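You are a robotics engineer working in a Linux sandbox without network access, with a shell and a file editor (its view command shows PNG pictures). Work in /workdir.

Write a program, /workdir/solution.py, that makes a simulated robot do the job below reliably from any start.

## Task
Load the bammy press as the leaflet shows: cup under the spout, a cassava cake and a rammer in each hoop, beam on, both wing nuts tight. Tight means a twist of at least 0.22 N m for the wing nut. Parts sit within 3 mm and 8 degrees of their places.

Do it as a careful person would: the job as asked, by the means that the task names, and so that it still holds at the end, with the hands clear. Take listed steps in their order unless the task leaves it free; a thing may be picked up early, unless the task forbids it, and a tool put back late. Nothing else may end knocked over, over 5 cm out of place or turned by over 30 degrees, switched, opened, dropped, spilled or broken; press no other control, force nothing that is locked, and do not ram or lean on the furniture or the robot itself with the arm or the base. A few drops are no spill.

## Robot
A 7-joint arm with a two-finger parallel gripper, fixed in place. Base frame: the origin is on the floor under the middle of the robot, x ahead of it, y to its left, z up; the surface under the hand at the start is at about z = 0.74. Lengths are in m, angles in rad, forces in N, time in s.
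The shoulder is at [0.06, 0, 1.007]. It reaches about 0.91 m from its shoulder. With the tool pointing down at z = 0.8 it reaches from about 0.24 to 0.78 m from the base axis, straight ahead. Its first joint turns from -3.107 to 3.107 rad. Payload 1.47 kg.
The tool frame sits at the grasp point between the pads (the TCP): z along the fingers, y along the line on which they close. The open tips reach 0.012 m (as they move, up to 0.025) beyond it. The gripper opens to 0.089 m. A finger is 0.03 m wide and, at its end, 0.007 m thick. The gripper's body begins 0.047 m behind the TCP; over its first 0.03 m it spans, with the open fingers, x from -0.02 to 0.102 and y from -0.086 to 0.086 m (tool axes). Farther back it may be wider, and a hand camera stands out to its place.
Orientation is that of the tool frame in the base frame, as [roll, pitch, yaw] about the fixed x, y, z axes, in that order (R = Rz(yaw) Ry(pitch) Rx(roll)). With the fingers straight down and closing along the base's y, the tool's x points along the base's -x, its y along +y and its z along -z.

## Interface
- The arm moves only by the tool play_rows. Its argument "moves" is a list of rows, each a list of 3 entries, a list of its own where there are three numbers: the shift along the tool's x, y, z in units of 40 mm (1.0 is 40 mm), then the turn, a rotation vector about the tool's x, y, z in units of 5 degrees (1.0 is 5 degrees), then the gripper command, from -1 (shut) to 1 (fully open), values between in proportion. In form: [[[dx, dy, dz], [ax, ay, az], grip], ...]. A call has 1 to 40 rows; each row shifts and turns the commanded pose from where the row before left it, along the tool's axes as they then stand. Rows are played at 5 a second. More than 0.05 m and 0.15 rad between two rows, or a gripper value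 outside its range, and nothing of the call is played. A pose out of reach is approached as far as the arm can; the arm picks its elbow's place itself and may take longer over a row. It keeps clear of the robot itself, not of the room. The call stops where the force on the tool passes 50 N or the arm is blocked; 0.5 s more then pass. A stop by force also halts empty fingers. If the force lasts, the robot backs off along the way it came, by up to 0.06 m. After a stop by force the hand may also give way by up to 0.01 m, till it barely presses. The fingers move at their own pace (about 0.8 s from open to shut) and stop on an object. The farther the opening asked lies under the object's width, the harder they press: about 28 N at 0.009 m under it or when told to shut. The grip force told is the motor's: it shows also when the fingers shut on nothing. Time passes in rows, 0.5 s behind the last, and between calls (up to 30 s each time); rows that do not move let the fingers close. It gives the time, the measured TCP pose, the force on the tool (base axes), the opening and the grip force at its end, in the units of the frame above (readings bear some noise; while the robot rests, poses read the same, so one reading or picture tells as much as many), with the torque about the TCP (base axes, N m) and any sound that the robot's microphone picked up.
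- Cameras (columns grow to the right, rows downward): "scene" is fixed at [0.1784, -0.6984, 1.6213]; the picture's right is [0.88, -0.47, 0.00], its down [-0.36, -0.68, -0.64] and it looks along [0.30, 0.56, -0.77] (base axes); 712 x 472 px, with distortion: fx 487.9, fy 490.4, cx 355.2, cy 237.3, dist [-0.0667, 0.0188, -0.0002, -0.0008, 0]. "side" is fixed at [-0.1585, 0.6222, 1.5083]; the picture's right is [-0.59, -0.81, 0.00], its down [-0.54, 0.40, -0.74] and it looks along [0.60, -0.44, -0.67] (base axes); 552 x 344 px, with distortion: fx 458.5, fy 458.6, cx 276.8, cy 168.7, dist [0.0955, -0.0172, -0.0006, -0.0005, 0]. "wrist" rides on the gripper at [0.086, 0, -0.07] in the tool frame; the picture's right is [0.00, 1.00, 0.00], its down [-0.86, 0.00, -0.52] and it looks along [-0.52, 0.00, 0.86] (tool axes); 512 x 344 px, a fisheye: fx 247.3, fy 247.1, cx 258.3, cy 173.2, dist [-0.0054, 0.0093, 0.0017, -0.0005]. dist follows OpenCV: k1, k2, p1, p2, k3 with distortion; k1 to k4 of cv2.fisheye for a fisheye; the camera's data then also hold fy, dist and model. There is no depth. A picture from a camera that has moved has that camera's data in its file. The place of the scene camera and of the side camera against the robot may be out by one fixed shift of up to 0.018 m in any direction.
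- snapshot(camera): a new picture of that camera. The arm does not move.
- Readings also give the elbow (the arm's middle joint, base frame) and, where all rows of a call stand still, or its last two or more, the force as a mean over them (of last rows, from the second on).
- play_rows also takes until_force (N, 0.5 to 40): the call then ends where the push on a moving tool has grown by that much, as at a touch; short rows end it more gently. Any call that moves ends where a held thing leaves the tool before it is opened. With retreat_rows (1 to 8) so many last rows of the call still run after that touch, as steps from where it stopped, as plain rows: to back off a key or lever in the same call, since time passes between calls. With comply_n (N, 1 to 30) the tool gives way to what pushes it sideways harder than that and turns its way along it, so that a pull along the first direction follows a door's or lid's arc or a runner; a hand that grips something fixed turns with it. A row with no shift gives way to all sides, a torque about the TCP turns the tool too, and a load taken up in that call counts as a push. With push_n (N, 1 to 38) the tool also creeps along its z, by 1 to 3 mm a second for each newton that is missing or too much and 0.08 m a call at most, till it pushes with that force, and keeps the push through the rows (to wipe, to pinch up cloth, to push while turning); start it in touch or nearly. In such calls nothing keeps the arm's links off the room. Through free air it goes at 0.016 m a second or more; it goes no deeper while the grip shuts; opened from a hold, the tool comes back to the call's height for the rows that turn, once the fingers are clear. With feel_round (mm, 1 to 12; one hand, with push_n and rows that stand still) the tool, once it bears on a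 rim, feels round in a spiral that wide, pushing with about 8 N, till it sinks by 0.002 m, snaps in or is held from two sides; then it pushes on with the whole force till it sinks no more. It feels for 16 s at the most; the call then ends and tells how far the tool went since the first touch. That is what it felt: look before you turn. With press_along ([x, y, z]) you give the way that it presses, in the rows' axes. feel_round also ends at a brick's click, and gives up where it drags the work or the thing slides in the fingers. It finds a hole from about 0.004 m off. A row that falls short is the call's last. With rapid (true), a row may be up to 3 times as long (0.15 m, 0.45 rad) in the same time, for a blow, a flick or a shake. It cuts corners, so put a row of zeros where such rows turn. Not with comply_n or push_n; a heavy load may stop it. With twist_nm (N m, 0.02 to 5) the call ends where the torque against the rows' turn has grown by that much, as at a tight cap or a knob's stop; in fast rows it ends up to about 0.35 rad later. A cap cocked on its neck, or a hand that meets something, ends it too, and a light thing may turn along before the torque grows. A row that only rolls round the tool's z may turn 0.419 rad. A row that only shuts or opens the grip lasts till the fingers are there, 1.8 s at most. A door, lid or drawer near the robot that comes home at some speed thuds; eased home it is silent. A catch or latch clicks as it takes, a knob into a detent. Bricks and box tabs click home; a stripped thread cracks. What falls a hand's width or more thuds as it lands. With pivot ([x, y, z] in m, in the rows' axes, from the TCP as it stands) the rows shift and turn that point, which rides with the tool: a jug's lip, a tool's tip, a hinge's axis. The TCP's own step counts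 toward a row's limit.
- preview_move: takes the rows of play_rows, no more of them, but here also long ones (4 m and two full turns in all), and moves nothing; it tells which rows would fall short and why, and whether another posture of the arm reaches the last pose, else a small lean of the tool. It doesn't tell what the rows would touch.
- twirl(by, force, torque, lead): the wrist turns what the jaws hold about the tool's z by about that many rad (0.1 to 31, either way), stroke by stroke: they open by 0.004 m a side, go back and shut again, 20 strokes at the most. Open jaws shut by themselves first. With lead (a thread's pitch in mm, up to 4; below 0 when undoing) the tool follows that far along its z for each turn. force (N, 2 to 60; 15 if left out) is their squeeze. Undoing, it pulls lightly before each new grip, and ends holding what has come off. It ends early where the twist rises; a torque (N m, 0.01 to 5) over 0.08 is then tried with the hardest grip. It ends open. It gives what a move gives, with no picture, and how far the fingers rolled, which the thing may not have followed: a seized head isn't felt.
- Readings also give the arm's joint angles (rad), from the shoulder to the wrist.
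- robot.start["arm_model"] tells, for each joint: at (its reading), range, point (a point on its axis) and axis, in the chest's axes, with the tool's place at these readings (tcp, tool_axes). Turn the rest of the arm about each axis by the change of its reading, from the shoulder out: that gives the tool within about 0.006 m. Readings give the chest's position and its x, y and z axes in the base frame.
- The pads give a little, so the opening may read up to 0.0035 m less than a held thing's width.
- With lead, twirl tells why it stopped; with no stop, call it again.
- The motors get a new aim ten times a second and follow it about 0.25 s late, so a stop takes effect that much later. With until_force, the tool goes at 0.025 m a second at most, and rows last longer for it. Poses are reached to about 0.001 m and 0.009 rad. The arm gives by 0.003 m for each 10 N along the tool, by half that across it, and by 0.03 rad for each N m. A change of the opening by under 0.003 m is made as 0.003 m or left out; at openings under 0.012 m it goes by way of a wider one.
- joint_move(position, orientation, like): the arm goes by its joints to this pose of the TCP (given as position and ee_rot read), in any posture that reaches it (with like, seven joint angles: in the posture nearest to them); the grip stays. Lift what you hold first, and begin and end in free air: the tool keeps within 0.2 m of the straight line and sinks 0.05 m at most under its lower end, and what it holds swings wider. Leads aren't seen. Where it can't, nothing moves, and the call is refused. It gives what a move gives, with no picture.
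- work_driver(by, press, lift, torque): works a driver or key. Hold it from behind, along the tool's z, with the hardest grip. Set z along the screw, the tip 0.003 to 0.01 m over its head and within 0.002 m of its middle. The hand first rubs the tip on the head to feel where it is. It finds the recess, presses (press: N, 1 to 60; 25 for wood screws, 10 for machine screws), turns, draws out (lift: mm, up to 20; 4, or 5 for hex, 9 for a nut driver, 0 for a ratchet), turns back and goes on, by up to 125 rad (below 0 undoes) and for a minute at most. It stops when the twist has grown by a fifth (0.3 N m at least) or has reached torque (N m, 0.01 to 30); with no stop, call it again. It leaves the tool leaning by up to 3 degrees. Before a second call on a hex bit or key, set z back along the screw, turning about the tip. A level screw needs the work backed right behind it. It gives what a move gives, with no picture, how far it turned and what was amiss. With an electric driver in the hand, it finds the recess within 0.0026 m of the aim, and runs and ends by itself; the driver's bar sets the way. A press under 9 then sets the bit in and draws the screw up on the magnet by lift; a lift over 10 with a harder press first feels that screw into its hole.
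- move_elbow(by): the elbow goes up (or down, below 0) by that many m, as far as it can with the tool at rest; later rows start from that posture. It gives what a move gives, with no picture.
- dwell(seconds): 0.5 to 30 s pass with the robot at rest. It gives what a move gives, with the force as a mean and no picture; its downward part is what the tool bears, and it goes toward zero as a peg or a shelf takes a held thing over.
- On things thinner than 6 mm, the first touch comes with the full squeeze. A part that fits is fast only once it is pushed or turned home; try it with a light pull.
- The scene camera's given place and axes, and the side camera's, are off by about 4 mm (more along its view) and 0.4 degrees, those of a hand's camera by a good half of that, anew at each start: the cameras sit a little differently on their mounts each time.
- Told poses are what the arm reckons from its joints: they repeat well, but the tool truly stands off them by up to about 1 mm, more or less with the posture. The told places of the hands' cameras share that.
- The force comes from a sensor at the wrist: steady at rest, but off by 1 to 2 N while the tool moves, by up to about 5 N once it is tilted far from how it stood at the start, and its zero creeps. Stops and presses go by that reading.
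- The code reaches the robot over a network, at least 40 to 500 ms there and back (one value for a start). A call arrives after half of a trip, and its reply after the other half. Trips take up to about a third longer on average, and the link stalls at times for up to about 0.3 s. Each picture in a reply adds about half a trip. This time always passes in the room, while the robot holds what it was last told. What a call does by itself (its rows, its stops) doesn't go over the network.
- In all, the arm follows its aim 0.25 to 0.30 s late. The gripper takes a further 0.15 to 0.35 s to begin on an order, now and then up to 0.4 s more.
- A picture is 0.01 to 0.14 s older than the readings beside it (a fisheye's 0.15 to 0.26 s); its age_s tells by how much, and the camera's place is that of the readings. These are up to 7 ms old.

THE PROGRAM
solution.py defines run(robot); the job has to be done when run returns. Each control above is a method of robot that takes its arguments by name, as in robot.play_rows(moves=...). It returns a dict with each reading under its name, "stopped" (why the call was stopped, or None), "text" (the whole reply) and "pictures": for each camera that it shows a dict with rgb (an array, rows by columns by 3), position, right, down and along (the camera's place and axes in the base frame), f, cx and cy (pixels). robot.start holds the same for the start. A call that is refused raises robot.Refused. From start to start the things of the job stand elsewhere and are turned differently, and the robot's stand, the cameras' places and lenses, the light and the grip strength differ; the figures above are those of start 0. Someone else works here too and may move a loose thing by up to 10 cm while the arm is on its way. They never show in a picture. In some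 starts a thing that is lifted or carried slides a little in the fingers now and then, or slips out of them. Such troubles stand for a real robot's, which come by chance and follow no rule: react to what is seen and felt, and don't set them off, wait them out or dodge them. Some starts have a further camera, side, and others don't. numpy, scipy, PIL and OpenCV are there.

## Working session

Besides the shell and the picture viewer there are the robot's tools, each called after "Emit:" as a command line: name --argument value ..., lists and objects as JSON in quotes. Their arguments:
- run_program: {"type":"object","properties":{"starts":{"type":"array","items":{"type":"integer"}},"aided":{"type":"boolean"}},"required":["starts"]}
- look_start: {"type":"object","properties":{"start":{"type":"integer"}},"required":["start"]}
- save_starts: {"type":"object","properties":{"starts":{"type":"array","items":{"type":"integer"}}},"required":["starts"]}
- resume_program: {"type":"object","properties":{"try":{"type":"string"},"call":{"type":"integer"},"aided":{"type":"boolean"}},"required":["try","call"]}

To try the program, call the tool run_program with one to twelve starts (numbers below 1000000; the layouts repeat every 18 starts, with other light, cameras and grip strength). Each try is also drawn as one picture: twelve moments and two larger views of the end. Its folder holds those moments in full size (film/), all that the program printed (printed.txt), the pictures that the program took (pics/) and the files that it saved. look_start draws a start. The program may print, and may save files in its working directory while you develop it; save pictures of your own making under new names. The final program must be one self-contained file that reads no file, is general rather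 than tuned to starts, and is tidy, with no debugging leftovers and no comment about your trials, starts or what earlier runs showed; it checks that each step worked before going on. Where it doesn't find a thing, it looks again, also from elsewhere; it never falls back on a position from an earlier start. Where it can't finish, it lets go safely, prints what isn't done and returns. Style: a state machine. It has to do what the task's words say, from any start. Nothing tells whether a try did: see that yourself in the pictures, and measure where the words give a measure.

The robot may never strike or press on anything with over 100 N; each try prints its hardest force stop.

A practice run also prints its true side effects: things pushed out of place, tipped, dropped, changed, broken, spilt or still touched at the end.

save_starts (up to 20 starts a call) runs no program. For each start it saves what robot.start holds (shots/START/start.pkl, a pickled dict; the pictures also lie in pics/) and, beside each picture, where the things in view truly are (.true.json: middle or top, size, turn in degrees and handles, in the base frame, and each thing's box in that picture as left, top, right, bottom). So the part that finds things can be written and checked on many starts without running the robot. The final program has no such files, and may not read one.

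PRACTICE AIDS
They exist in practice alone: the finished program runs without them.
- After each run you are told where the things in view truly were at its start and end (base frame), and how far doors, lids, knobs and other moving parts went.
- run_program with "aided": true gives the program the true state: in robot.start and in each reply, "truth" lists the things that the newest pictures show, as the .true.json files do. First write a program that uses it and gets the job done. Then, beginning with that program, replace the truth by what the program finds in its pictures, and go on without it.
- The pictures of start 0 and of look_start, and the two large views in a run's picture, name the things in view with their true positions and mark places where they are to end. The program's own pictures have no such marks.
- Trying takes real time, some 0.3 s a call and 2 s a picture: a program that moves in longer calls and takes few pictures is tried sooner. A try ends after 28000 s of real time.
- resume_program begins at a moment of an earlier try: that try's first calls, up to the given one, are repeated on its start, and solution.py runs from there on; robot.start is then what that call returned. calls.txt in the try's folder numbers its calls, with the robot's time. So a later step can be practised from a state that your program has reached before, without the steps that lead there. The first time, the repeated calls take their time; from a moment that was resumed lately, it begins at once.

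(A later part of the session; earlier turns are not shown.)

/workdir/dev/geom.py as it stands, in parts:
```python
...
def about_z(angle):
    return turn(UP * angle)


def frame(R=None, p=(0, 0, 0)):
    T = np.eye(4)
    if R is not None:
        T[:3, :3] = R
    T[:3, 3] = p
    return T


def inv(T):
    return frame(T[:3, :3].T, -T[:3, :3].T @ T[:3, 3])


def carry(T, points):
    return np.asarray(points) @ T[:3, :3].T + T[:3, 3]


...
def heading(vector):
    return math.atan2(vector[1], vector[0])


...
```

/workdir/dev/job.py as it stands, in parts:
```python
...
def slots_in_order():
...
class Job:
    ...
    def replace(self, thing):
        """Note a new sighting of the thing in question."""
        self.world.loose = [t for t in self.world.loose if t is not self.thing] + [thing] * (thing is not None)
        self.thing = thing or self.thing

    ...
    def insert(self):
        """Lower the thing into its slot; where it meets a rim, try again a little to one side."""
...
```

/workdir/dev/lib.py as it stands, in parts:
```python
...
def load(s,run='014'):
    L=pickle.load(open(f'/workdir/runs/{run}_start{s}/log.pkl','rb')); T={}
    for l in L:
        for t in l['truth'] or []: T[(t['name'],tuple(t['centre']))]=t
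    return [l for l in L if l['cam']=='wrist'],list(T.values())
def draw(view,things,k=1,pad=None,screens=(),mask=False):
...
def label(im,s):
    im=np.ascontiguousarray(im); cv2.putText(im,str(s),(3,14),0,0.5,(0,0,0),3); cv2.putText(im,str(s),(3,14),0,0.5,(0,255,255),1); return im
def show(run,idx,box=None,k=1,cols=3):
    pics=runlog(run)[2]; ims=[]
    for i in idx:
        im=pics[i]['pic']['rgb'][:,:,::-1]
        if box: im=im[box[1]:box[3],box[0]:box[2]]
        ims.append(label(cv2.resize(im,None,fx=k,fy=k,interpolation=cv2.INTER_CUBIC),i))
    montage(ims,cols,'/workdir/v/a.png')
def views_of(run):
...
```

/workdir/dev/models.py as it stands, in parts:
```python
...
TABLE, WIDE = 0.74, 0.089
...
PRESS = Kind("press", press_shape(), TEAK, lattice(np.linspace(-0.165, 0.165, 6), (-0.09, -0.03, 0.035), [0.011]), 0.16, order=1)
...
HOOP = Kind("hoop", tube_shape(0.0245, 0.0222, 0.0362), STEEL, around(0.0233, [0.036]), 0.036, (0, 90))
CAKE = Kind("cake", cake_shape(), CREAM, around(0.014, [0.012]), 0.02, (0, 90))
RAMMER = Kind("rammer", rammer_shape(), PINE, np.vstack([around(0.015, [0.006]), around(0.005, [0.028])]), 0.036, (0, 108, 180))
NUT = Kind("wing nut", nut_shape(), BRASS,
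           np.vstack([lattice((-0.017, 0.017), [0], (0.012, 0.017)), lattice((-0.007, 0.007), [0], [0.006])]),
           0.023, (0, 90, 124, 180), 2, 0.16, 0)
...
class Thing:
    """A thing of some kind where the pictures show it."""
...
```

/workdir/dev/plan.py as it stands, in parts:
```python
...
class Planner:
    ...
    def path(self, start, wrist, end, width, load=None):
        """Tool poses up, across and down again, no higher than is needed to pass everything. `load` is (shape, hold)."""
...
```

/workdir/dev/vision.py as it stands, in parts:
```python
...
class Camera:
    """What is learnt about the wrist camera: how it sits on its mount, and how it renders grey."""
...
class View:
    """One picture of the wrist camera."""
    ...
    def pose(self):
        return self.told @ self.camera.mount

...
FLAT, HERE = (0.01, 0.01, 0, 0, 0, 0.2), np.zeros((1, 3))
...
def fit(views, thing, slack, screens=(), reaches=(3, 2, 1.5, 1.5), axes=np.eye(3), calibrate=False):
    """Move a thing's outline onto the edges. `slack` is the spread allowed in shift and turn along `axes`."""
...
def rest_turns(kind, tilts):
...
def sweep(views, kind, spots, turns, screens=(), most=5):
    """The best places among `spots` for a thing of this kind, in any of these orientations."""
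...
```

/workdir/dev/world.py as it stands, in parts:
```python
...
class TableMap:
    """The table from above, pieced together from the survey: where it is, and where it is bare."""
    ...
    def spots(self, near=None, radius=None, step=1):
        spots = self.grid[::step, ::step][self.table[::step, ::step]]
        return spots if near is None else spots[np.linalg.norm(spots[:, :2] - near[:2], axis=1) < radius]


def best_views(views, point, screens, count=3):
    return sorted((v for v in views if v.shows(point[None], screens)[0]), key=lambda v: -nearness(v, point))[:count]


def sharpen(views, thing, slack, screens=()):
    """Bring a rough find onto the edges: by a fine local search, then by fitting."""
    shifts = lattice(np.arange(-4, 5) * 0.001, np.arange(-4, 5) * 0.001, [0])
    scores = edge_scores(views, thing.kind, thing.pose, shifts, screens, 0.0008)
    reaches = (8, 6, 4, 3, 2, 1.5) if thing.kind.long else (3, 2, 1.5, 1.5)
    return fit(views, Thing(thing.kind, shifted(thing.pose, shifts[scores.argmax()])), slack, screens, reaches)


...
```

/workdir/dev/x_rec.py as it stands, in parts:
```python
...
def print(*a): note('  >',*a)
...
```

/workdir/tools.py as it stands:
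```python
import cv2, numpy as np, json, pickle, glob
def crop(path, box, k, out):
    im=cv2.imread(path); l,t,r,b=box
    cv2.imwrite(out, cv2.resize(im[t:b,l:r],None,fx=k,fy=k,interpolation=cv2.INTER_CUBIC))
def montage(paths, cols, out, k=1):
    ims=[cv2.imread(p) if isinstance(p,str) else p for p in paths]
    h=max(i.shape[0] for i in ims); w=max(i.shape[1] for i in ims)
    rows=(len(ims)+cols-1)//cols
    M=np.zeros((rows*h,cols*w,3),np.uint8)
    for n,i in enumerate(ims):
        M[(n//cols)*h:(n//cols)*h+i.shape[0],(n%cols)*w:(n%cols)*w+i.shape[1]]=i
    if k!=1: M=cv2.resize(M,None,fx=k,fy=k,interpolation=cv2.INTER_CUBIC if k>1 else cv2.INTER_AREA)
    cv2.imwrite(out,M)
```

```bash
cd /workdir/dev; cat > x_end.py <<'E'
"""x_end.py RUN X Y YAW : measure the end state of an unrecorded run from its own wrist pictures"""
from lib import *
import json,glob
from PIL import Image
run=sys.argv[1]; x,y,yaw=map(float,sys.argv[2:5])
files=sorted(glob.glob(f'/workdir/runs/{run}/pics/*_wrist.json'),key=lambda f:int(os.path.basename(f).split('_')[0]))
files=[f for f in files if not os.path.basename(f).startswith('000')]
cam=Camera()
def view(f):
    p=json.load(open(f)); p={k:(np.array(v) if isinstance(v,list) else v) for k,v in p.items()}
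    p['rgb']=np.array(Image.open(f.replace('.json','.png')).convert('RGB')); return View(p,WIDE,cam)
V=[view(f) for f in files[:18]]
tm=TableMap(V[:11],TABLE); cam.grey=tm.grey
press=max((sharpen(best_views(V[:11],t.middle,(),4),t,FLAT) for t in sweep(V[:11],PRESS,tm.spots(step=2),rest_turns(PRESS,[0]))),key=lambda t:t.score)
press=fit(V[11:18],press,(0.01,0.01,0.002,0,0,0.03),(),(10,8,6,4,3,2,1.5,1.5),calibrate=True)
print('press',press.pose[:3,3],np.degrees(heading(press.pose[:3,0])),press.score)
E=[view(f) for f in files[-3:]]
slots=[s for s in slots_in_order() if s.kind is not CAKE]
things=[Thing(s.kind,press.pose@frame(p=s.place)) for s in slots]
for i,s in enumerate(slots):
    screens=[press]+[t for j,t in enumerate(things) if j!=i]
    starts=[things[i].pose@frame(about_z(a)) for a in (np.arange(24)*np.pi/24 if s.kind is NUT else [0])]
    things[i]=max((fit(E,Thing(s.kind,p),(0.003,0.003,0.003,0.01,0.01,0.05),screens,(4,3,2,1.5,1.5)) for p in starts),key=lambda t:t.edges)
    print('%-12s off its place mm'%s.kind.name,((carry(inv(press.pose),things[i].pose[:3,3])-s.place)*1000).round(1),'tilt %.1f edges %.2f'%(np.degrees(things[i].tilt),things[i].edges))
montage([draw(E[1],things,3,15,[press]+things)],1,'/workdir/v/a.png')
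E
python3 x_end.py 038_start115 0 0 0; echo; python3 x_end.py 038_start112 0 0 0; python3 x_end.py 038_start115 0 0 0 >/dev/null
```

```text
press [ 0.4941 -0.1013  0.7397] -89.99070813226226 0.5865091158756666
cup          off its place mm [ 0.   0.8 -0. ] tilt 0.2 edges 0.51
drain board  off its place mm [-0.2 -0.1  0.1] tilt 0.1 edges 0.44
hoop         off its place mm [-0.2  0.1 -0.2] tilt 0.2 edges 0.30
hoop         off its place mm [ 0.2  0.4 -0.2] tilt 0.1 edges 0.44
hoop         off its place mm [-0.   0.2  0.6] tilt 0.1 edges 0.58
rammer       off its place mm [ 0.  0. -0.] tilt 0.0 edges 0.00
rammer       off its place mm [-0. -0. -0.] tilt 0.0 edges 0.00
rammer       off its place mm [ 0. -0. -0.] tilt 0.0 edges 0.00
beam         off its place mm [0.7 0.1 0.3] tilt 0.1 edges 0.66
wing nut     off its place mm [-0.  -0.1 -0.1] tilt 0.1 edges 0.44
wing nut     off its place mm [-0.  -0.   0.1] tilt 0.1 edges 0.45

press [ 0.4948 -0.0486  0.7394] -90.03283184099111 0.5856040237923691
cup          off its place mm [-0.8  1.3 -0.5] tilt 0.1 edges 0.49
drain board  off its place mm [0.  1.  0.8] tilt 0.2 edges 0.50
hoop         off its place mm [-0.8  0.9  1.3] tilt 0.1 edges 0.44
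hoop         off its place mm [ 1.5  0.  -1.3] tilt 0.1 edges 0.47
hoop         off its place mm [ 0.4  1.8 -1.1] tilt 0.1 edges 0.72
rammer       off its place mm [ 0.  0. -0.] tilt 0.0 edges 0.00
rammer       off its place mm [ 0.  0. -0.] tilt 0.0 edges 0.00
rammer       off its place mm [-0.  0. -0.] tilt 0.0 edges 0.00
beam         off its place mm [ 0.2  0.2 -0.2] tilt 0.1 edges 0.65
wing nut     off its place mm [-0.5  0.3 -0.9] tilt 0.1 edges 0.50
wing nut     off its place mm [ 0.1  0.1 -0.5] tilt 0.2 edges 0.54
```

View /workdir/v/a.png

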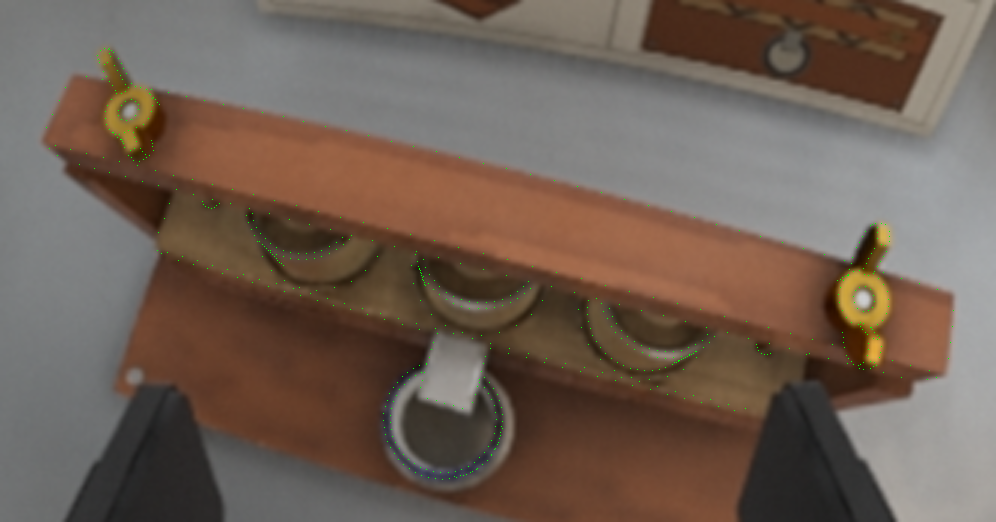

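```bash
cd /workdir/dev; cat > /tmp/b.py <<'E'
import sys; sys.argv=['x','038_start115','0','0','0']; sys.path.insert(0,'/workdir/dev')
exec(open('/workdir/dev/x_end.py').read().split("E=[view")[0])
slots=slots_in_order(); hoops=[Thing(HOOP,press.pose@frame(p=s.place)) for s in slots if s.kind is HOOP]
ims=[]
for f in files:
    n=int(os.path.basename(f).split('_')[0])
    if not 480<n<562: continue
    v=view(f); out=[]; ts=[]
    if np.linalg.norm((v.eye-press.middle)[:2])>0.2: continue
    for s,h in zip([s for s in slots if s.kind is RAMMER],hoops):
        t=fit([v],Thing(RAMMER,press.pose@frame(p=s.place)),(0.003,0.003,0.003,0.01,0.01,0),[h],(3,2,1.5,1.5)); ts.append(t)
        out.append('%s e%.2f'%(((carry(inv(press.pose),t.pose[:3,3])-s.place)*1000).round(1),t.edges))
    print(n,*out)
    if min(t.edges for t in ts)>0.3: ims.append(label(draw(v,ts,3,25,hoops),n))
if ims: montage(ims[-1:],1,'/workdir/v/a.png')
E
python3 /tmp/b.py
```

```text
press [ 0.4941 -0.1013  0.7397] -89.99070813226226 0.5865091158756666
482 [-0.1  0.   0.6] e0.84 [-0.1  0.1  0.5] e0.61 [ 1.1 -1.3  0.6] e-0.11
500 [-0.9  0.3  0.5] e0.17 [-0. -0. -0.] e0.00 [-0.9  0.2  0.1] e-0.22
509 [-0.1 -0.1  0.4] e0.74 [-0.4  0.3  0.3] e0.50 [0.8 0.9 1.5] e0.59
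526 [-0.  0.  0.] e-0.01 [ 0.   0.2 -0. ] e-0.02 [ 0. -0. -0.] e0.01
533 [-0.1 -0.1  0.2] e-0.01 [ 0.2  0.6 -0.3] e0.03 [-0.  0.  0.] e0.02
540 [ 0.2  0.1 -0. ] e0.03 [ 0.1  0.1 -0. ] e-0.04 [-0.1 -0.6 -0.1] e0.03
543 [-0.6  0.4 -0. ] e-0.13 [-0. -0. -0.] e0.00 [ 0.1  0.  -0. ] e-0.16
546 [ 0.  0. -0.] e0.00 [-0. -0. -0.] e0.00 [ 0. -0. -0.] e0.00
```

Emit:
run_program --starts '[120,121,122,123,124,125,126,127,128,129,130,131]' --aided false

```text
start 120: the program ran to its end; ended at 1207 s after 660 calls; force stops 0; side effects: none; picture: runs/039_start120/film.png
truly, at the start (base frame, m): enamel drip cup middle [0.015, -0.687, 0.76], turned -25.0 degrees; drain board middle [0.418, -0.115, 0.749], turned 28.0 degrees; press beam middle [0.091, -0.444, 0.75], turned -135.0 degrees; steel hoop middle [0.568, -0.451, 0.758], turned -178.0 degrees; cassava cake middle [0.637, -0.272, 0.75], turned -64.0 degrees; wooden rammer middle [0.132, -0.51, 0.758], turned -71.0 degrees; steel hoop middle [0.424, -0.563, 0.758], turned 176.0 degrees; cassava cake middle [0.546, -0.308, 0.75], turned -122.0 degrees; wooden rammer middle [0.186, -0.43, 0.758], turned 141.0 degrees; steel hoop middle [0.611, -0.017, 0.758], turned 22.0 degrees; cassava cake middle [0.785, -0.169, 0.753], turned 101.0 degrees; wooden rammer middle [0.315, -0.692, 0.758], turned -115.0 degrees; wing nut middle [0.084, -0.639, 0.749], turned -94.0 degrees; wing nut middle [0.142, -0.735, 0.749], turned -5.0 degrees
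truly, at the end (base frame, m): enamel drip cup middle [0.34, -0.411, 0.772], turned 20.0 degrees; drain board middle [0.375, -0.446, 0.807], turned -135.0 degrees; press beam middle [0.386, -0.457, 0.879], turned -135.0 degrees; steel hoop middle [0.435, -0.408, 0.83], turned 77.0 degrees; cassava cake middle [0.435, -0.407, 0.822], turned -123.0 degrees; wooden rammer middle [0.335, -0.506, 0.85], turned -71.0 degrees; steel hoop middle [0.385, -0.457, 0.83], turned 176.0 degrees; cassava cake middle [0.386, -0.456, 0.822], turned 153.0 degrees; wooden rammer middle [0.385, -0.457, 0.85], turned 155.0 degrees; steel hoop middle [0.336, -0.507, 0.83], turned -83.0 degrees; cassava cake middle [0.337, -0.506, 0.822], turned 9.0 degrees; wooden rammer middle [0.435, -0.407, 0.85], turned -55.0 degrees; wing nut middle [0.474, -0.368, 0.9], turned 178.0 degrees; wing nut middle [0.297, -0.545, 0.9], turned 137.0 degrees; leaflet middle [0.561, -0.676, 0.873], turned -133.0 degrees
cup in place
drain board in place
hoop in place
hoop in place
hoop in place
cake in place
cake in place
cake in place
rammer in place
rammer in place
rammer in place
beam in place
wing nut turned to 0.52 N m
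wing nut in place
wing nut turned to 0.41 N m
wing nut in place
the press is loaded

start 121: the program ran to its end; ended at 1218 s after 663 calls; force stops 0; side effects: none; picture: runs/039_start121/film.png
truly, at the start (base frame, m): enamel drip cup middle [0.453, 0.204, 0.76], turned -52.0 degrees; drain board middle [0.263, 0.325, 0.749], turned -39.0 degrees; press beam middle [0.47, 0.039, 0.75], turned 122.0 degrees; steel hoop middle [0.301, 0.449, 0.758], turned -28.0 degrees; cassava cake middle [0.269, 0.176, 0.75], turned 43.0 degrees; wooden rammer middle [0.695, 0.305, 0.758], turned 29.0 degrees; steel hoop middle [0.229, 0.691, 0.758], turned 42.0 degrees; cassava cake middle [0.141, 0.649, 0.75], turned -30.0 degrees; wooden rammer middle [0.735, 0.178, 0.758], turned -117.0 degrees; steel hoop middle [0.411, 0.539, 0.758], turned 174.0 degrees; cassava cake middle [0.18, 0.54, 0.752], turned 54.0 degrees; wooden rammer middle [0.867, -0.038, 0.758], turned 169.0 degrees; wing nut middle [0.581, 0.067, 0.749], turned -42.0 degrees; wing nut middle [0.763, 0.249, 0.749], turned 131.0 degrees
truly, at the end (base frame, m): enamel drip cup middle [0.482, 0.269, 0.772], turned -52.0 degrees; drain board middle [0.517, 0.304, 0.807], turned -45.0 degrees; press beam middle [0.527, 0.315, 0.879], turned 135.0 degrees; steel hoop middle [0.478, 0.364, 0.83], turned -102.0 degrees; cassava cake middle [0.527, 0.314, 0.822], turned 26.0 degrees; wooden rammer middle [0.528, 0.315, 0.85], turned 28.0 degrees; steel hoop middle [0.577, 0.265, 0.83], turned -48.0 degrees; cassava cake middle [0.577, 0.265, 0.822], turned -127.0 degrees; wooden rammer middle [0.478, 0.364, 0.85], turned -117.0 degrees; steel hoop middle [0.528, 0.315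, 0.83], turned 144.0 degrees; cassava cake middle [0.478, 0.364, 0.822], turned -29.0 degrees; wooden rammer middle [0.577, 0.265, 0.85], turned -176.0 degrees; wing nut middle [0.615, 0.226, 0.9], turned -130.0 degrees; wing nut middle [0.438, 0.403, 0.9], turned -91.0 degrees; leaflet middle [0.674, 0.554, 0.873], turned -45.0 degrees
cup in place
drain board in place
hoop in place
hoop in place
hoop in place
cake in place
cake in place
cake in place
rammer in place
rammer in place
rammer in place
beam in place
wing nut turned to 0.38 N m
wing nut in place
wing nut turned to 0.42 N m
wing nut in place
the press is loaded

start 122: the program ran to its end; ended at 1998 s after 957 calls; force stops 0; side effects: none; picture: runs/039_start122/film.png
truly, at the start (base frame, m): enamel drip cup middle [0.547, -0.538, 0.76], turned -33.0 degrees; drain board middle [0.339, 0.0, 0.749], turned 97.0 degrees; press beam middle [0.31, -0.343, 0.75], turned -95.0 degrees; steel hoop middle [0.618, 0.113, 0.758], turned -113.0 degrees; cassava cake middle [0.654, 0.015, 0.75], turned -114.0 degrees; wooden rammer middle [0.486, -0.654, 0.758], turned 86.0 degrees; steel hoop middle [0.638, -0.23, 0.758], turned -3.0 degrees; cassava cake middle [0.706, 0.212, 0.75], turned -94.0 degrees; wooden rammer middle [0.394, -0.209, 0.758], turned 43.0 degrees; steel hoop middle [0.637, -0.106, 0.758], turned 176.0 degrees; cassava cake middle [0.54, 0.07, 0.75], turned 159.0 degrees; wooden rammer middle [0.425, -0.502, 0.758], turned 118.0 degrees; wing nut middle [0.495, -0.372, 0.749], turned 171.0 degrees; wing nut middle [0.649, -0.413, 0.749], turned 30.0 degrees; green cutting mat middle [0.51, 0.26, 0.742], turned -90.0 degrees
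truly, at the end (base frame, m): enamel drip cup middle [0.482, -0.15, 0.772], turned -2.0 degrees; drain board middle [0.531, -0.15, 0.807], turned -90.0 degrees; press beam middle [0.545, -0.15, 0.879], turned -90.0 degrees; steel hoop middle [0.546, -0.22, 0.83], turned 175.0 degrees; cassava cake middle [0.545, -0.15, 0.822], turned -130.0 degrees; wooden rammer middle [0.545, -0.22, 0.85], turned 120.0 degrees; steel hoop middle [0.546, -0.08, 0.83], turned -48.0 degrees; cassava cake middle [0.545, -0.22, 0.822], turned -143.0 degrees; wooden rammer middle [0.545, -0.151, 0.85], turned 43.0 degrees; steel hoop middle [0.545, -0.15, 0.83], turned 176.0 degrees; cassava cake middle [0.546, -0.081, 0.822], turned 56.0 degrees; wooden rammer middle [0.546, -0.081, 0.85], turned 148.0 degrees; wing nut middle [0.545, -0.275, 0.9], turned 3.0 degrees; wing nut middle [0.545, -0.025, 0.9], turned 45.0 degrees; leaflet middle [0.832, -0.097, 0.873], turned -91.0 degrees
cup in place
drain board in place
hoop in place
hoop in place
hoop in place
cake in place
cake in place
cake in place
rammer in place
rammer in place
rammer in place
beam in place
set_aside: stopped in row 20: the held thing left the tool; the commanded pose is now the measured one
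take: the fingers missed the wing nut
set_aside: stopped in row 6: the held thing left the tool; the commanded pose is now the measured one
wing nut turned to 0.47 N m
wing nut in place
set_aside: stopped in row 22: the held thing left the tool; the commanded pose is now the measured one
wing nut turned to 0.51 N m
wing nut in place
the press is loaded

start 123: the program ran to its end; ended at 1205 s after 648 calls; force stops 0; side effects: none; picture: runs/039_start123/film.png
truly, at the start (base frame, m): enamel drip cup middle [0.356, -0.216, 0.76], turned -119.0 degrees; drain board middle [0.37, 0.251, 0.749], turned 90.0 degrees; press beam middle [0.42, -0.441, 0.75], turned -81.0 degrees; steel hoop middle [0.736, 0.269, 0.758], turned -88.0 degrees; cassava cake middle [0.503, 0.496, 0.753], turned 42.0 degrees; wooden rammer middle [0.436, -0.184, 0.758], turned -67.0 degrees; steel hoop middle [0.609, 0.246, 0.758], turned -13.0 degrees; cassava cake middle [0.733, 0.17, 0.75], turned -125.0 degrees; wooden rammer middle [0.657, -0.293, 0.758], turned 60.0 degrees; steel hoop middle [0.506, 0.234, 0.758], turned -55.0 degrees; cassava cake middle [0.657, 0.35, 0.75], turned 68.0 degrees; wooden rammer middle [0.417, -0.095, 0.758], turned 124.0 degrees; wing nut middle [0.655, -0.219, 0.749], turned -169.0 degrees; wing nut middle [0.602, -0.392, 0.749], turned 100.0 degrees; green cutting mat middle [0.576, 0.457, 0.742], turned -88.0 degrees
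truly, at the end (base frame, m): enamel drip cup middle [0.531, 0.0, 0.772], turned -89.0 degrees; drain board middle [0.581, 0.0, 0.807], turned -90.0 degrees; press beam middle [0.596, 0.0, 0.879], turned -90.0 degrees; steel hoop middle [0.596, -0.07, 0.83], turned -162.0 degrees; cassava cake middle [0.598, -0.069, 0.822], turned -50.0 degrees; wooden rammer middle [0.596, 0.07, 0.85], turned -7.0 degrees; steel hoop middle [0.595, 0.0, 0.83], turned -73.0 degrees; cassava cake middle [0.596, -0.001, 0.822], turned 173.0 degrees; wooden rammer middle [0.596, -0.071, 0.85], turned 60.0 degrees; steel hoop middle [0.596, 0.07, 0.83], turned -10.0 degrees; cassava cake middle [0.595, 0.07, 0.822], turned 78.0 degrees; wooden rammer middle [0.596, 0.0, 0.85], turned 140.0 degrees; wing nut middle [0.595, 0.125, 0.9], turned -135.0 degrees; wing nut middle [0.595, -0.125, 0.9], turned -171.0 degrees; leaflet middle [0.88, 0.02, 0.873], turned -89.0 degrees
cup in place
drain board in place
hoop in place
hoop in place
hoop in place
cake in place
cake in place
cake in place
rammer in place
rammer in place
rammer in place
beam in place
wing nut turned to 0.50 N m
wing nut in place
wing nut turned to 0.45 N m
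wing nut in place
the press is loaded

start 124: the program ran to its end; ended at 1338 s after 698 calls; force stops 0; side effects: none; picture: runs/039_start124/film.png
truly, at the start (base frame, m): enamel drip cup middle [0.627, -0.33, 0.76], turned -124.0 degrees; drain board middle [0.348, 0.021, 0.749], turned -76.0 degrees; press beam middle [0.321, -0.359, 0.75], turned 89.0 degrees; steel hoop middle [0.606, 0.418, 0.758], turned -42.0 degrees; cassava cake middle [0.521, 0.212, 0.75], turned 30.0 degrees; wooden rammer middle [0.639, -0.122, 0.758], turned 78.0 degrees; steel hoop middle [0.641, 0.08, 0.758], turned 91.0 degrees; cassava cake middle [0.52, 0.14, 0.75], turned -169.0 degrees; wooden rammer middle [0.637, -0.452, 0.758], turned 151.0 degrees; steel hoop middle [0.738, 0.263, 0.758], turned 4.0 degrees; cassava cake middle [0.304, 0.393, 0.75], turned 128.0 degrees; wooden rammer middle [0.459, -0.354, 0.758], turned 156.0 degrees; wing nut middle [0.557, -0.454, 0.749], turned -71.0 degrees; wing nut middle [0.406, -0.188, 0.749], turned -166.0 degrees; green cutting mat middle [0.51, 0.31, 0.742], turned -90.0 degrees
truly, at the end (base frame, m): enamel drip cup middle [0.481, -0.1, 0.772], turned -77.0 degrees; drain board middle [0.531, -0.1, 0.807], turned -90.0 degrees; press beam middle [0.546, -0.101, 0.879], turned 90.0 degrees; steel hoop middle [0.546, -0.171, 0.83], turned -12.0 degrees; cassava cake middle [0.548, -0.029, 0.822], turned -45.0 degrees; wooden rammer middle [0.546, -0.1, 0.85], turned 78.0 degrees; steel hoop middle [0.546, -0.1, 0.83], turned 61.0 degrees; cassava cake middle [0.547, -0.101, 0.822], turned 86.0 degrees; wooden rammer middle [0.546, -0.17, 0.85], turned 164.0 degrees; steel hoop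 middle [0.547, -0.03, 0.83], turned -120.0 degrees; cassava cake middle [0.545, -0.17, 0.822], turned 23.0 degrees; wooden rammer middle [0.547, -0.03, 0.85], turned 171.0 degrees; wing nut middle [0.545, -0.225, 0.9], turned 179.0 degrees; wing nut middle [0.545, 0.025, 0.9], turned -149.0 degrees; leaflet middle [0.805, -0.182, 0.873], turned -94.0 degrees
cup in place
drain board in place
hoop in place
bring: stopped in row 8: the held thing left the tool; the commanded pose is now the measured one
bring: stopped in row 10: the held thing left the tool; the commanded pose is now the measured one
hoop in place
hoop in place
cake in place
cake in place
cake in place
rammer in place
rammer in place
rammer in place
beam in place
wing nut turned to 0.42 N m
wing nut in place
wing nut turned to 0.38 N m
wing nut in place
the press is loaded

start 125: the program ran to its end; ended at 1299 s after 699 calls; force stops 0; side effects: none; picture: runs/039_start125/film.png
truly, at the start (base frame, m): enamel drip cup middle [0.589, -0.201, 0.76], turned -98.0 degrees; drain board middle [0.324, 0.361, 0.749], turned 100.0 degrees; press beam middle [0.332, -0.168, 0.75], turned -91.0 degrees; steel hoop middle [0.509, 0.575, 0.758], turned 15.0 degrees; cassava cake middle [0.496, 0.298, 0.75], turned 67.0 degrees; wooden rammer middle [0.679, -0.174, 0.758], turned 39.0 degrees; steel hoop middle [0.419, -0.041, 0.758], turned -65.0 degrees; cassava cake middle [0.778, 0.475, 0.75], turned -100.0 degrees; wooden rammer middle [0.44, -0.206, 0.758], turned -137.0 degrees; steel hoop middle [0.641, 0.273, 0.758], turned 143.0 degrees; cassava cake middle [0.565, 0.348, 0.75], turned 98.0 degrees; wooden rammer middle [0.622, -0.313, 0.758], turned -22.0 degrees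; wing nut middle [0.514, -0.267, 0.749], turned -109.0 degrees; wing nut middle [0.282, -0.171, 0.749], turned 83.0 degrees
truly, at the end (base frame, m): enamel drip cup middle [0.481, 0.05, 0.772], turned -82.0 degrees; drain board middle [0.531, 0.051, 0.807], turned -90.0 degrees; press beam middle [0.546, 0.05, 0.879], turned -90.0 degrees; steel hoop middle [0.546, -0.02, 0.83], turned -89.0 degrees; cassava cake middle [0.546, 0.05, 0.822], turned 22.0 degrees; wooden rammer middle [0.546, 0.05, 0.85], turned 54.0 degrees; steel hoop middle [0.546, 0.05, 0.83], turned -64.0 degrees; cassava cake middle [0.545, -0.02, 0.822], turned -169.0 degrees; wooden rammer middle [0.546, 0.121, 0.85], turned -76.0 degrees; steel hoop middle [0.546, 0.12, 0.83], turned 53.0 degrees; cassava cake middle [0.545, 0.12, 0.822], turned 115.0 degrees; wooden rammer middle [0.546, -0.02, 0.85], turned -21.0 degrees; wing nut middle [0.545, 0.175, 0.9], turned -136.0 degrees; wing nut middle [0.545, -0.075, 0.9], turned -163.0 degrees; leaflet middle [0.808, 0.099, 0.873], turned -95.0 degrees
cup in place
drain board in place
hoop in place
hoop in place
hoop in place
cake in place
cake in place
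cake in place
rammer in place
rammer in place
rammer in place
beam in place
wing nut turned to 0.44 N m
wing nut in place
wing nut turned to 0.49 N m
wing nut in place
the press is loaded

start 126: the program ran to its end; ended at 1264 s after 667 calls; force stops 0; side effects: none; picture: runs/039_start126/film.png
truly, at the start (base frame, m): enamel drip cup middle [0.65, -0.112, 0.76], turned -14.0 degrees; drain board middle [0.375, 0.154, 0.749], turned 83.0 degrees; press beam middle [0.342, -0.28, 0.75], turned -85.0 degrees; steel hoop middle [0.635, 0.081, 0.758], turned 93.0 degrees; cassava cake middle [0.355, 0.454, 0.75], turned 116.0 degrees; wooden rammer middle [0.314, -0.038, 0.758], turned -180.0 degrees; steel hoop middle [0.471, 0.543, 0.758], turned 100.0 degrees; cassava cake middle [0.651, 0.329, 0.75], turned 82.0 degrees; wooden rammer middle [0.648, -0.427, 0.758], turned 45.0 degrees; steel hoop middle [0.51, 0.219, 0.758], turned -159.0 degrees; cassava cake middle [0.546, 0.387, 0.754], turned 27.0 degrees; wooden rammer middle [0.552, -0.496, 0.758], turned 163.0 degrees; wing nut middle [0.438, -0.374, 0.749], turned 147.0 degrees; wing nut middle [0.569, -0.336, 0.749], turned 147.0 degrees; green cutting mat middle [0.558, 0.416, 0.742], turned -89.0 degrees
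truly, at the end (base frame, m): enamel drip cup middle [0.482, -0.001, 0.772], turned 31.0 degrees; drain board middle [0.531, -0.001, 0.807], turned -90.0 degrees; press beam middle [0.545, 0.0, 0.879], turned -90.0 degrees; steel hoop middle [0.546, -0.001, 0.83], turned 78.0 degrees; cassava cake middle [0.545, -0.071, 0.822], turned 10.0 degrees; wooden rammer middle [0.545, -0.001, 0.85], turned -165.0 degrees; steel hoop middle [0.546, -0.071, 0.83], turned -21.0 degrees; cassava cake middle [0.546, -0.001, 0.822], turned 58.0 degrees; wooden rammer middle [0.546, 0.069, 0.85], turned 107.0 degrees; steel hoop middle [0.546, 0.069, 0.83], turned 49.0 degrees; cassava cake middle [0.546, 0.07, 0.822], turned 29.0 degrees; wooden rammer middle [0.546, -0.071, 0.85], turned 179.0 degrees; wing nut middle [0.545, -0.125, 0.9], turned -179.0 degrees; wing nut middle [0.545, 0.125, 0.9], turned -135.0 degrees; leaflet middle [0.796, 0.037, 0.873], turned -89.0 degrees
cup in place
drain board in place
hoop in place
hoop in place
hoop in place
cake in place
cake in place
cake in place
rammer in place
rammer in place
rammer in place
beam in place
set_aside: stopped in row 7: the held thing left the tool; the commanded pose is now the measured one
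wing nut turned to 0.42 N m
wing nut in place
wing nut turned to 0.42 N m
wing nut in place
the press is loaded

start 127: the program ran to its end; ended at 1320 s after 726 calls; force stops 0; side effects: none; picture: runs/039_start127/film.png
truly, at the start (base frame, m): enamel drip cup middle [0.572, -0.178, 0.76], turned 170.0 degrees; drain board middle [0.264, 0.209, 0.749], turned -85.0 degrees; press beam middle [0.31, -0.163, 0.75], turned -85.0 degrees; steel hoop middle [0.441, 0.314, 0.758], turned -41.0 degrees; cassava cake middle [0.484, 0.553, 0.75], turned -172.0 degrees; wooden rammer middle [0.608, -0.086, 0.758], turned -4.0 degrees; steel hoop middle [0.557, 0.363, 0.758], turned -27.0 degrees; cassava cake middle [0.246, 0.427, 0.75], turned 80.0 degrees; wooden rammer middle [0.415, -0.19, 0.758], turned 46.0 degrees; steel hoop middle [0.366, 0.203, 0.758], turned -169.0 degrees; cassava cake middle [0.324, 0.567, 0.75], turned -68.0 degrees; wooden rammer middle [0.575, -0.288, 0.758], turned 178.0 degrees; wing nut middle [0.672, -0.284, 0.749], turned -104.0 degrees; wing nut middle [0.673, -0.375, 0.749], turned -135.0 degrees; leaflet middle [0.77, -0.03, 0.873], turned -92.0 degrees
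truly, at the end (base frame, m): enamel drip cup middle [0.431, 0.05, 0.772], turned -175.0 degrees; drain board middle [0.481, 0.049, 0.807], turned -90.0 degrees; press beam middle [0.495, 0.049, 0.879], turned 90.0 degrees; steel hoop middle [0.496, 0.049, 0.83], turned -86.0 degrees; cassava cake middle [0.495, 0.12, 0.822], turned 168.0 degrees; wooden rammer middle [0.496, 0.049, 0.85], turned 11.0 degrees; steel hoop middle [0.496, 0.119, 0.83], turned 3.0 degrees; cassava cake middle [0.496, 0.05, 0.822], turned 20.0 degrees; wooden rammer middle [0.496, 0.119, 0.85], turned 106.0 degrees; steel hoop middle [0.496, -0.022, 0.83], turned -49.0 degrees; cassava cake middle [0.496, -0.021, 0.822], turned -167.0 degrees; wooden rammer middle [0.496, -0.022, 0.85], turned 179.0 degrees; wing nut middle [0.495, 0.175, 0.9], turned -121.0 degrees; wing nut middle [0.495, -0.075, 0.9], turned -164.0 degrees; leaflet middle [0.77, -0.03, 0.873], turned -92.0 degrees
cup in place
drain board in place
hoop in place
hoop in place
hoop in place
cake in place
cake in place
cake in place
rammer in place
rammer in place
rammer in place
beam in place
wing nut turned to 0.38 N m
wing nut in place
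wing nut turned to 0.51 N m
wing nut in place
the press is loaded

start 128: the program ran to its end; ended at 1585 s after 832 calls; force stops 0; side effects: none; picture: runs/039_start128/film.png
truly, at the start (base frame, m): enamel drip cup middle [0.392, 0.206, 0.76], turned -89.0 degrees; drain board middle [0.225, 0.345, 0.749], turned -47.0 degrees; press beam middle [0.676, 0.196, 0.75], turned -131.0 degrees; steel hoop middle [0.305, 0.608, 0.758], turned -86.0 degrees; cassava cake middle [0.013, 0.558, 0.75], turned 163.0 degrees; wooden rammer middle [0.486, 0.004, 0.758], turned -58.0 degrees; steel hoop middle [0.469, 0.563, 0.758], turned -144.0 degrees; cassava cake middle [0.19, 0.501, 0.75], turned -47.0 degrees; wooden rammer middle [0.69, 0.048, 0.758], turned -131.0 degrees; steel hoop middle [0.108, 0.509, 0.758], turned 44.0 degrees; cassava cake middle [0.101, 0.775, 0.75], turned 29.0 degrees; wooden rammer middle [0.5, 0.113, 0.758], turned 148.0 degrees; wing nut middle [0.751, 0.149, 0.749], turned -60.0 degrees; wing nut middle [0.584, 0.418, 0.749], turned 107.0 degrees
truly, at the end (base frame, m): enamel drip cup middle [0.411, 0.341, 0.772], turned -75.0 degrees; drain board middle [0.447, 0.375, 0.807], turned -45.0 degrees; press beam middle [0.457, 0.384, 0.879], turned 135.0 degrees; steel hoop middle [0.408, 0.435, 0.83], turned -56.0 degrees; cassava cake middle [0.408, 0.435, 0.822], turned 166.0 degrees; wooden rammer middle [0.409, 0.436, 0.85], turned 18.0 degrees; steel hoop middle [0.457, 0.386, 0.83], turned 171.0 degrees; cassava cake middle [0.457, 0.386, 0.822], turned -82.0 degrees; wooden rammer middle [0.507, 0.336, 0.85], turned -115.0 degrees; steel hoop middle [0.506, 0.336, 0.83], turned 59.0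 degrees; cassava cake middle [0.507, 0.336, 0.822], turned -21.0 degrees; wooden rammer middle [0.457, 0.386, 0.85], turned 177.0 degrees; wing nut middle [0.544, 0.297, 0.9], turned -136.0 degrees; wing nut middle [0.368, 0.474, 0.9], turned -106.0 degrees; leaflet middle [0.657, 0.583, 0.873], turned -46.0 degrees
cup in place
drain board in place
hoop in place
hoop in place
hoop in place
cake in place
cake in place
insert: stopped in row 2: the held thing left the tool; the commanded pose is now the measured one
cake in place
rammer in place
rammer in place
rammer in place
take: stopped in row 4: the held thing left the tool; the commanded pose is now the measured one
beam in place
bring: stopped in row 8: the held thing left the tool; the commanded pose is now the measured one
wing nut turned to 0.46 N m
wing nut in place
set_aside: stopped in row 35: the held thing left the tool; the commanded pose is now the measured one
wing nut turned to 0.44 N m
wing nut in place
the press is loaded

start 129: the program ran to its end; ended at 1476 s after 737 calls; force stops 0; side effects: none; picture: runs/039_start129/film.png
truly, at the start (base frame, m): enamel drip cup middle [0.734, -0.102, 0.76], turned -82.0 degrees; drain board middle [0.412, 0.158, 0.749], turned -97.0 degrees; press beam middle [0.399, -0.21, 0.75], turned -88.0 degrees; steel hoop middle [0.429, 0.522, 0.758], turned 138.0 degrees; cassava cake middle [0.606, 0.526, 0.75], turned 69.0 degrees; wooden rammer middle [0.329, -0.216, 0.758], turned -106.0 degrees; steel hoop middle [0.38, 0.407, 0.758], turned 6.0 degrees; cassava cake middle [0.661, 0.24, 0.75], turned -153.0 degrees; wooden rammer middle [0.76, -0.44, 0.758], turned 1.0 degrees; steel hoop middle [0.527, 0.236, 0.758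], turned 42.0 degrees; cassava cake middle [0.723, 0.433, 0.75], turned 105.0 degrees; wooden rammer middle [0.647, -0.328, 0.758], turned 84.0 degrees; wing nut middle [0.475, -0.104, 0.749], turned 116.0 degrees; wing nut middle [0.498, -0.347, 0.749], turned -110.0 degrees
truly, at the end (base frame, m): enamel drip cup middle [0.531, 0.0, 0.772], turned -51.0 degrees; drain board middle [0.581, 0.0, 0.807], turned -90.0 degrees; press beam middle [0.595, 0.0, 0.879], turned 90.0 degrees; steel hoop middle [0.595, -0.07, 0.83], turned 19.0 degrees; cassava cake middle [0.595, -0.069, 0.822], turned -21.0 degrees; wooden rammer middle [0.595, 0.071, 0.85], turned -31.0 degrees; steel hoop middle [0.596, 0.071, 0.83], turned 21.0 degrees; cassava cake middle [0.596, 0.0, 0.822], turned -169.0 degrees; wooden rammer middle [0.596, -0.07, 0.85], turned 49.0 degrees; steel hoop middle [0.596, 0.0, 0.83], turned 41.0 degrees; cassava cake middle [0.596, 0.07, 0.822], turned 95.0 degrees; wooden rammer middle [0.596, 0.0, 0.85], turned 115.0 degrees; wing nut middle [0.595, 0.125, 0.9], turned -131.0 degrees; wing nut middle [0.595, -0.125, 0.9], turned -163.0 degrees
cup in place
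drain board in place
hoop in place
hoop in place
hoop in place
cake in place
cake in place
cake in place
rammer in place
rammer in place
rammer in place
beam in place
set_aside: stopped in row 1: the held thing left the tool; the commanded pose is now the measured one
take: the fingers missed the wing nut
wing nut turned to 0.40 N m
wing nut in place
wing nut turned to 0.42 N m
wing nut in place
the press is loaded

start 130: the program ran to its end; ended at 1330 s after 631 calls; force stops 0; side effects: none; picture: runs/039_start130/film.png
truly, at the start (base frame, m): enamel drip cup middle [0.521, -0.333, 0.76], turned 115.0 degrees; drain board middle [0.269, 0.115, 0.749], turned -114.0 degrees; press beam middle [0.319, -0.247, 0.75], turned 113.0 degrees; steel hoop middle [0.264, 0.346, 0.758], turned -109.0 degrees; cassava cake middle [0.428, 0.324, 0.752], turned 148.0 degrees; wooden rammer middle [0.414, -0.515, 0.758], turned 78.0 degrees; steel hoop middle [0.592, 0.099, 0.758], turned 32.0 degrees; cassava cake middle [0.441, 0.208, 0.75], turned 171.0 degrees; wooden rammer middle [0.653, -0.408, 0.758], turned -104.0 degrees; steel hoop middle [0.528, 0.214, 0.758], turned 69.0 degrees; cassava cake middle [0.658, 0.289, 0.75], turned -139.0 degrees; wooden rammer middle [0.617, -0.282, 0.758], turned 93.0 degrees; wing nut middle [0.622, -0.132, 0.749], turned 57.0 degrees; wing nut middle [0.542, -0.441, 0.749], turned 81.0 degrees; leaflet middle [0.769, -0.123, 0.873], turned -89.0 degrees
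truly, at the end (base frame, m): enamel drip cup middle [0.431, -0.05, 0.772], turned 146.0 degrees; drain board middle [0.481, -0.05, 0.807], turned -90.0 degrees; press beam middle [0.496, -0.051, 0.879], turned -90.0 degrees; steel hoop middle [0.496, -0.121, 0.83], turned -110.0 degrees; cassava cake middle [0.496, -0.12, 0.822], turned 90.0 degrees; wooden rammer middle [0.496, -0.121, 0.85], turned 108.0 degrees; steel hoop middle [0.496, -0.05, 0.83], turned 32.0 degrees; cassava cake middle [0.495, -0.049, 0.822], turned 146.0 degrees; wooden rammer middle [0.495, 0.02, 0.85], turned -44.0 degrees; steel hoop middle [0.495, 0.02, 0.83], turned -21.0 degrees; cassava cake middle [0.495, 0.02, 0.822], turned -123.0 degrees; wooden rammer middle [0.495, -0.049, 0.85], turned 124.0 degrees; wing nut middle [0.495, 0.075, 0.9], turned 175.0 degrees; wing nut middle [0.495, -0.175, 0.9], turned 168.0 degrees; leaflet middle [0.769, -0.123, 0.873], turned -89.0 degrees
cup in place
drain board in place
hoop in place
hoop in place
hoop in place
cake in place
cake in place
cake in place
rammer in place
rammer in place
rammer in place
beam in place
wing nut turned to 0.47 N m
wing nut in place
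wing nut turned to 0.48 N m
wing nut in place
the press is loaded

start 131: the program ran to its end; ended at 1177 s after 643 calls; force stops 0; side effects: none; picture: runs/039_start131/film.png
truly, at the start (base frame, m): enamel drip cup middle [0.384, -0.035, 0.76], turned 17.0 degrees; drain board middle [0.326, 0.179, 0.749], turned -111.0 degrees; press beam middle [0.305, -0.187, 0.75], turned -95.0 degrees; steel hoop middle [0.706, 0.307, 0.758], turned 79.0 degrees; cassava cake middle [0.355, 0.427, 0.75], turned 2.0 degrees; wooden rammer middle [0.523, -0.265, 0.758], turned 57.0 degrees; steel hoop middle [0.489, 0.29, 0.758], turned -27.0 degrees; cassava cake middle [0.421, 0.515, 0.75], turned 177.0 degrees; wooden rammer middle [0.488, -0.473, 0.758], turned -82.0 degrees; steel hoop middle [0.321, 0.518, 0.758], turned 35.0 degrees; cassava cake middle [0.622, 0.223, 0.75], turned 14.0 degrees; wooden rammer middle [0.713, -0.337, 0.758], turned 148.0 degrees; wing nut middle [0.624, 0.058, 0.749], turned 2.0 degrees; wing nut middle [0.523, -0.357, 0.749], turned -41.0 degrees; green cutting mat middle [0.51, 0.41, 0.742], turned -90.0 degrees
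truly, at the end (base frame, m): enamel drip cup middle [0.481, 0.0, 0.772], turned 18.0 degrees; drain board middle [0.531, 0.001, 0.807], turned -90.0 degrees; press beam middle [0.546, 0.001, 0.879], turned -90.0 degrees; steel hoop middle [0.546, 0.07, 0.83], turned -11.0 degrees; cassava cake middle [0.545, 0.07, 0.822], turned -7.0 degrees; wooden rammer middle [0.546, 0.0, 0.85], turned 86.0 degrees; steel hoop middle [0.546, 0.0, 0.83], turned -57.0 degrees; cassava cake middle [0.545, -0.069, 0.822], turned 74.0 degrees; wooden rammer middle [0.546, -0.07, 0.85], turned -66.0 degrees; steel hoop middle [0.546, -0.07, 0.83], turned -85.0 degrees; cassava cake middle [0.545, 0.0, 0.822], turned -2.0 degrees; wooden rammer middle [0.546, 0.07, 0.85], turned -153.0 degrees; wing nut middle [0.545, 0.125, 0.9], turned -137.0 degrees; wing nut middle [0.545, -0.125, 0.9], turned -174.0 degrees; leaflet middle [0.824, 0.031, 0.873], turned -93.0 degrees
cup in place
drain board in place
hoop in place
hoop in place
hoop in place
cake in place
cake in place
cake in place
rammer in place
rammer in place
rammer in place
beam in place
wing nut turned to 0.49 N m
wing nut in place
wing nut turned to 0.45 N m
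wing nut in place
the press is loaded
```

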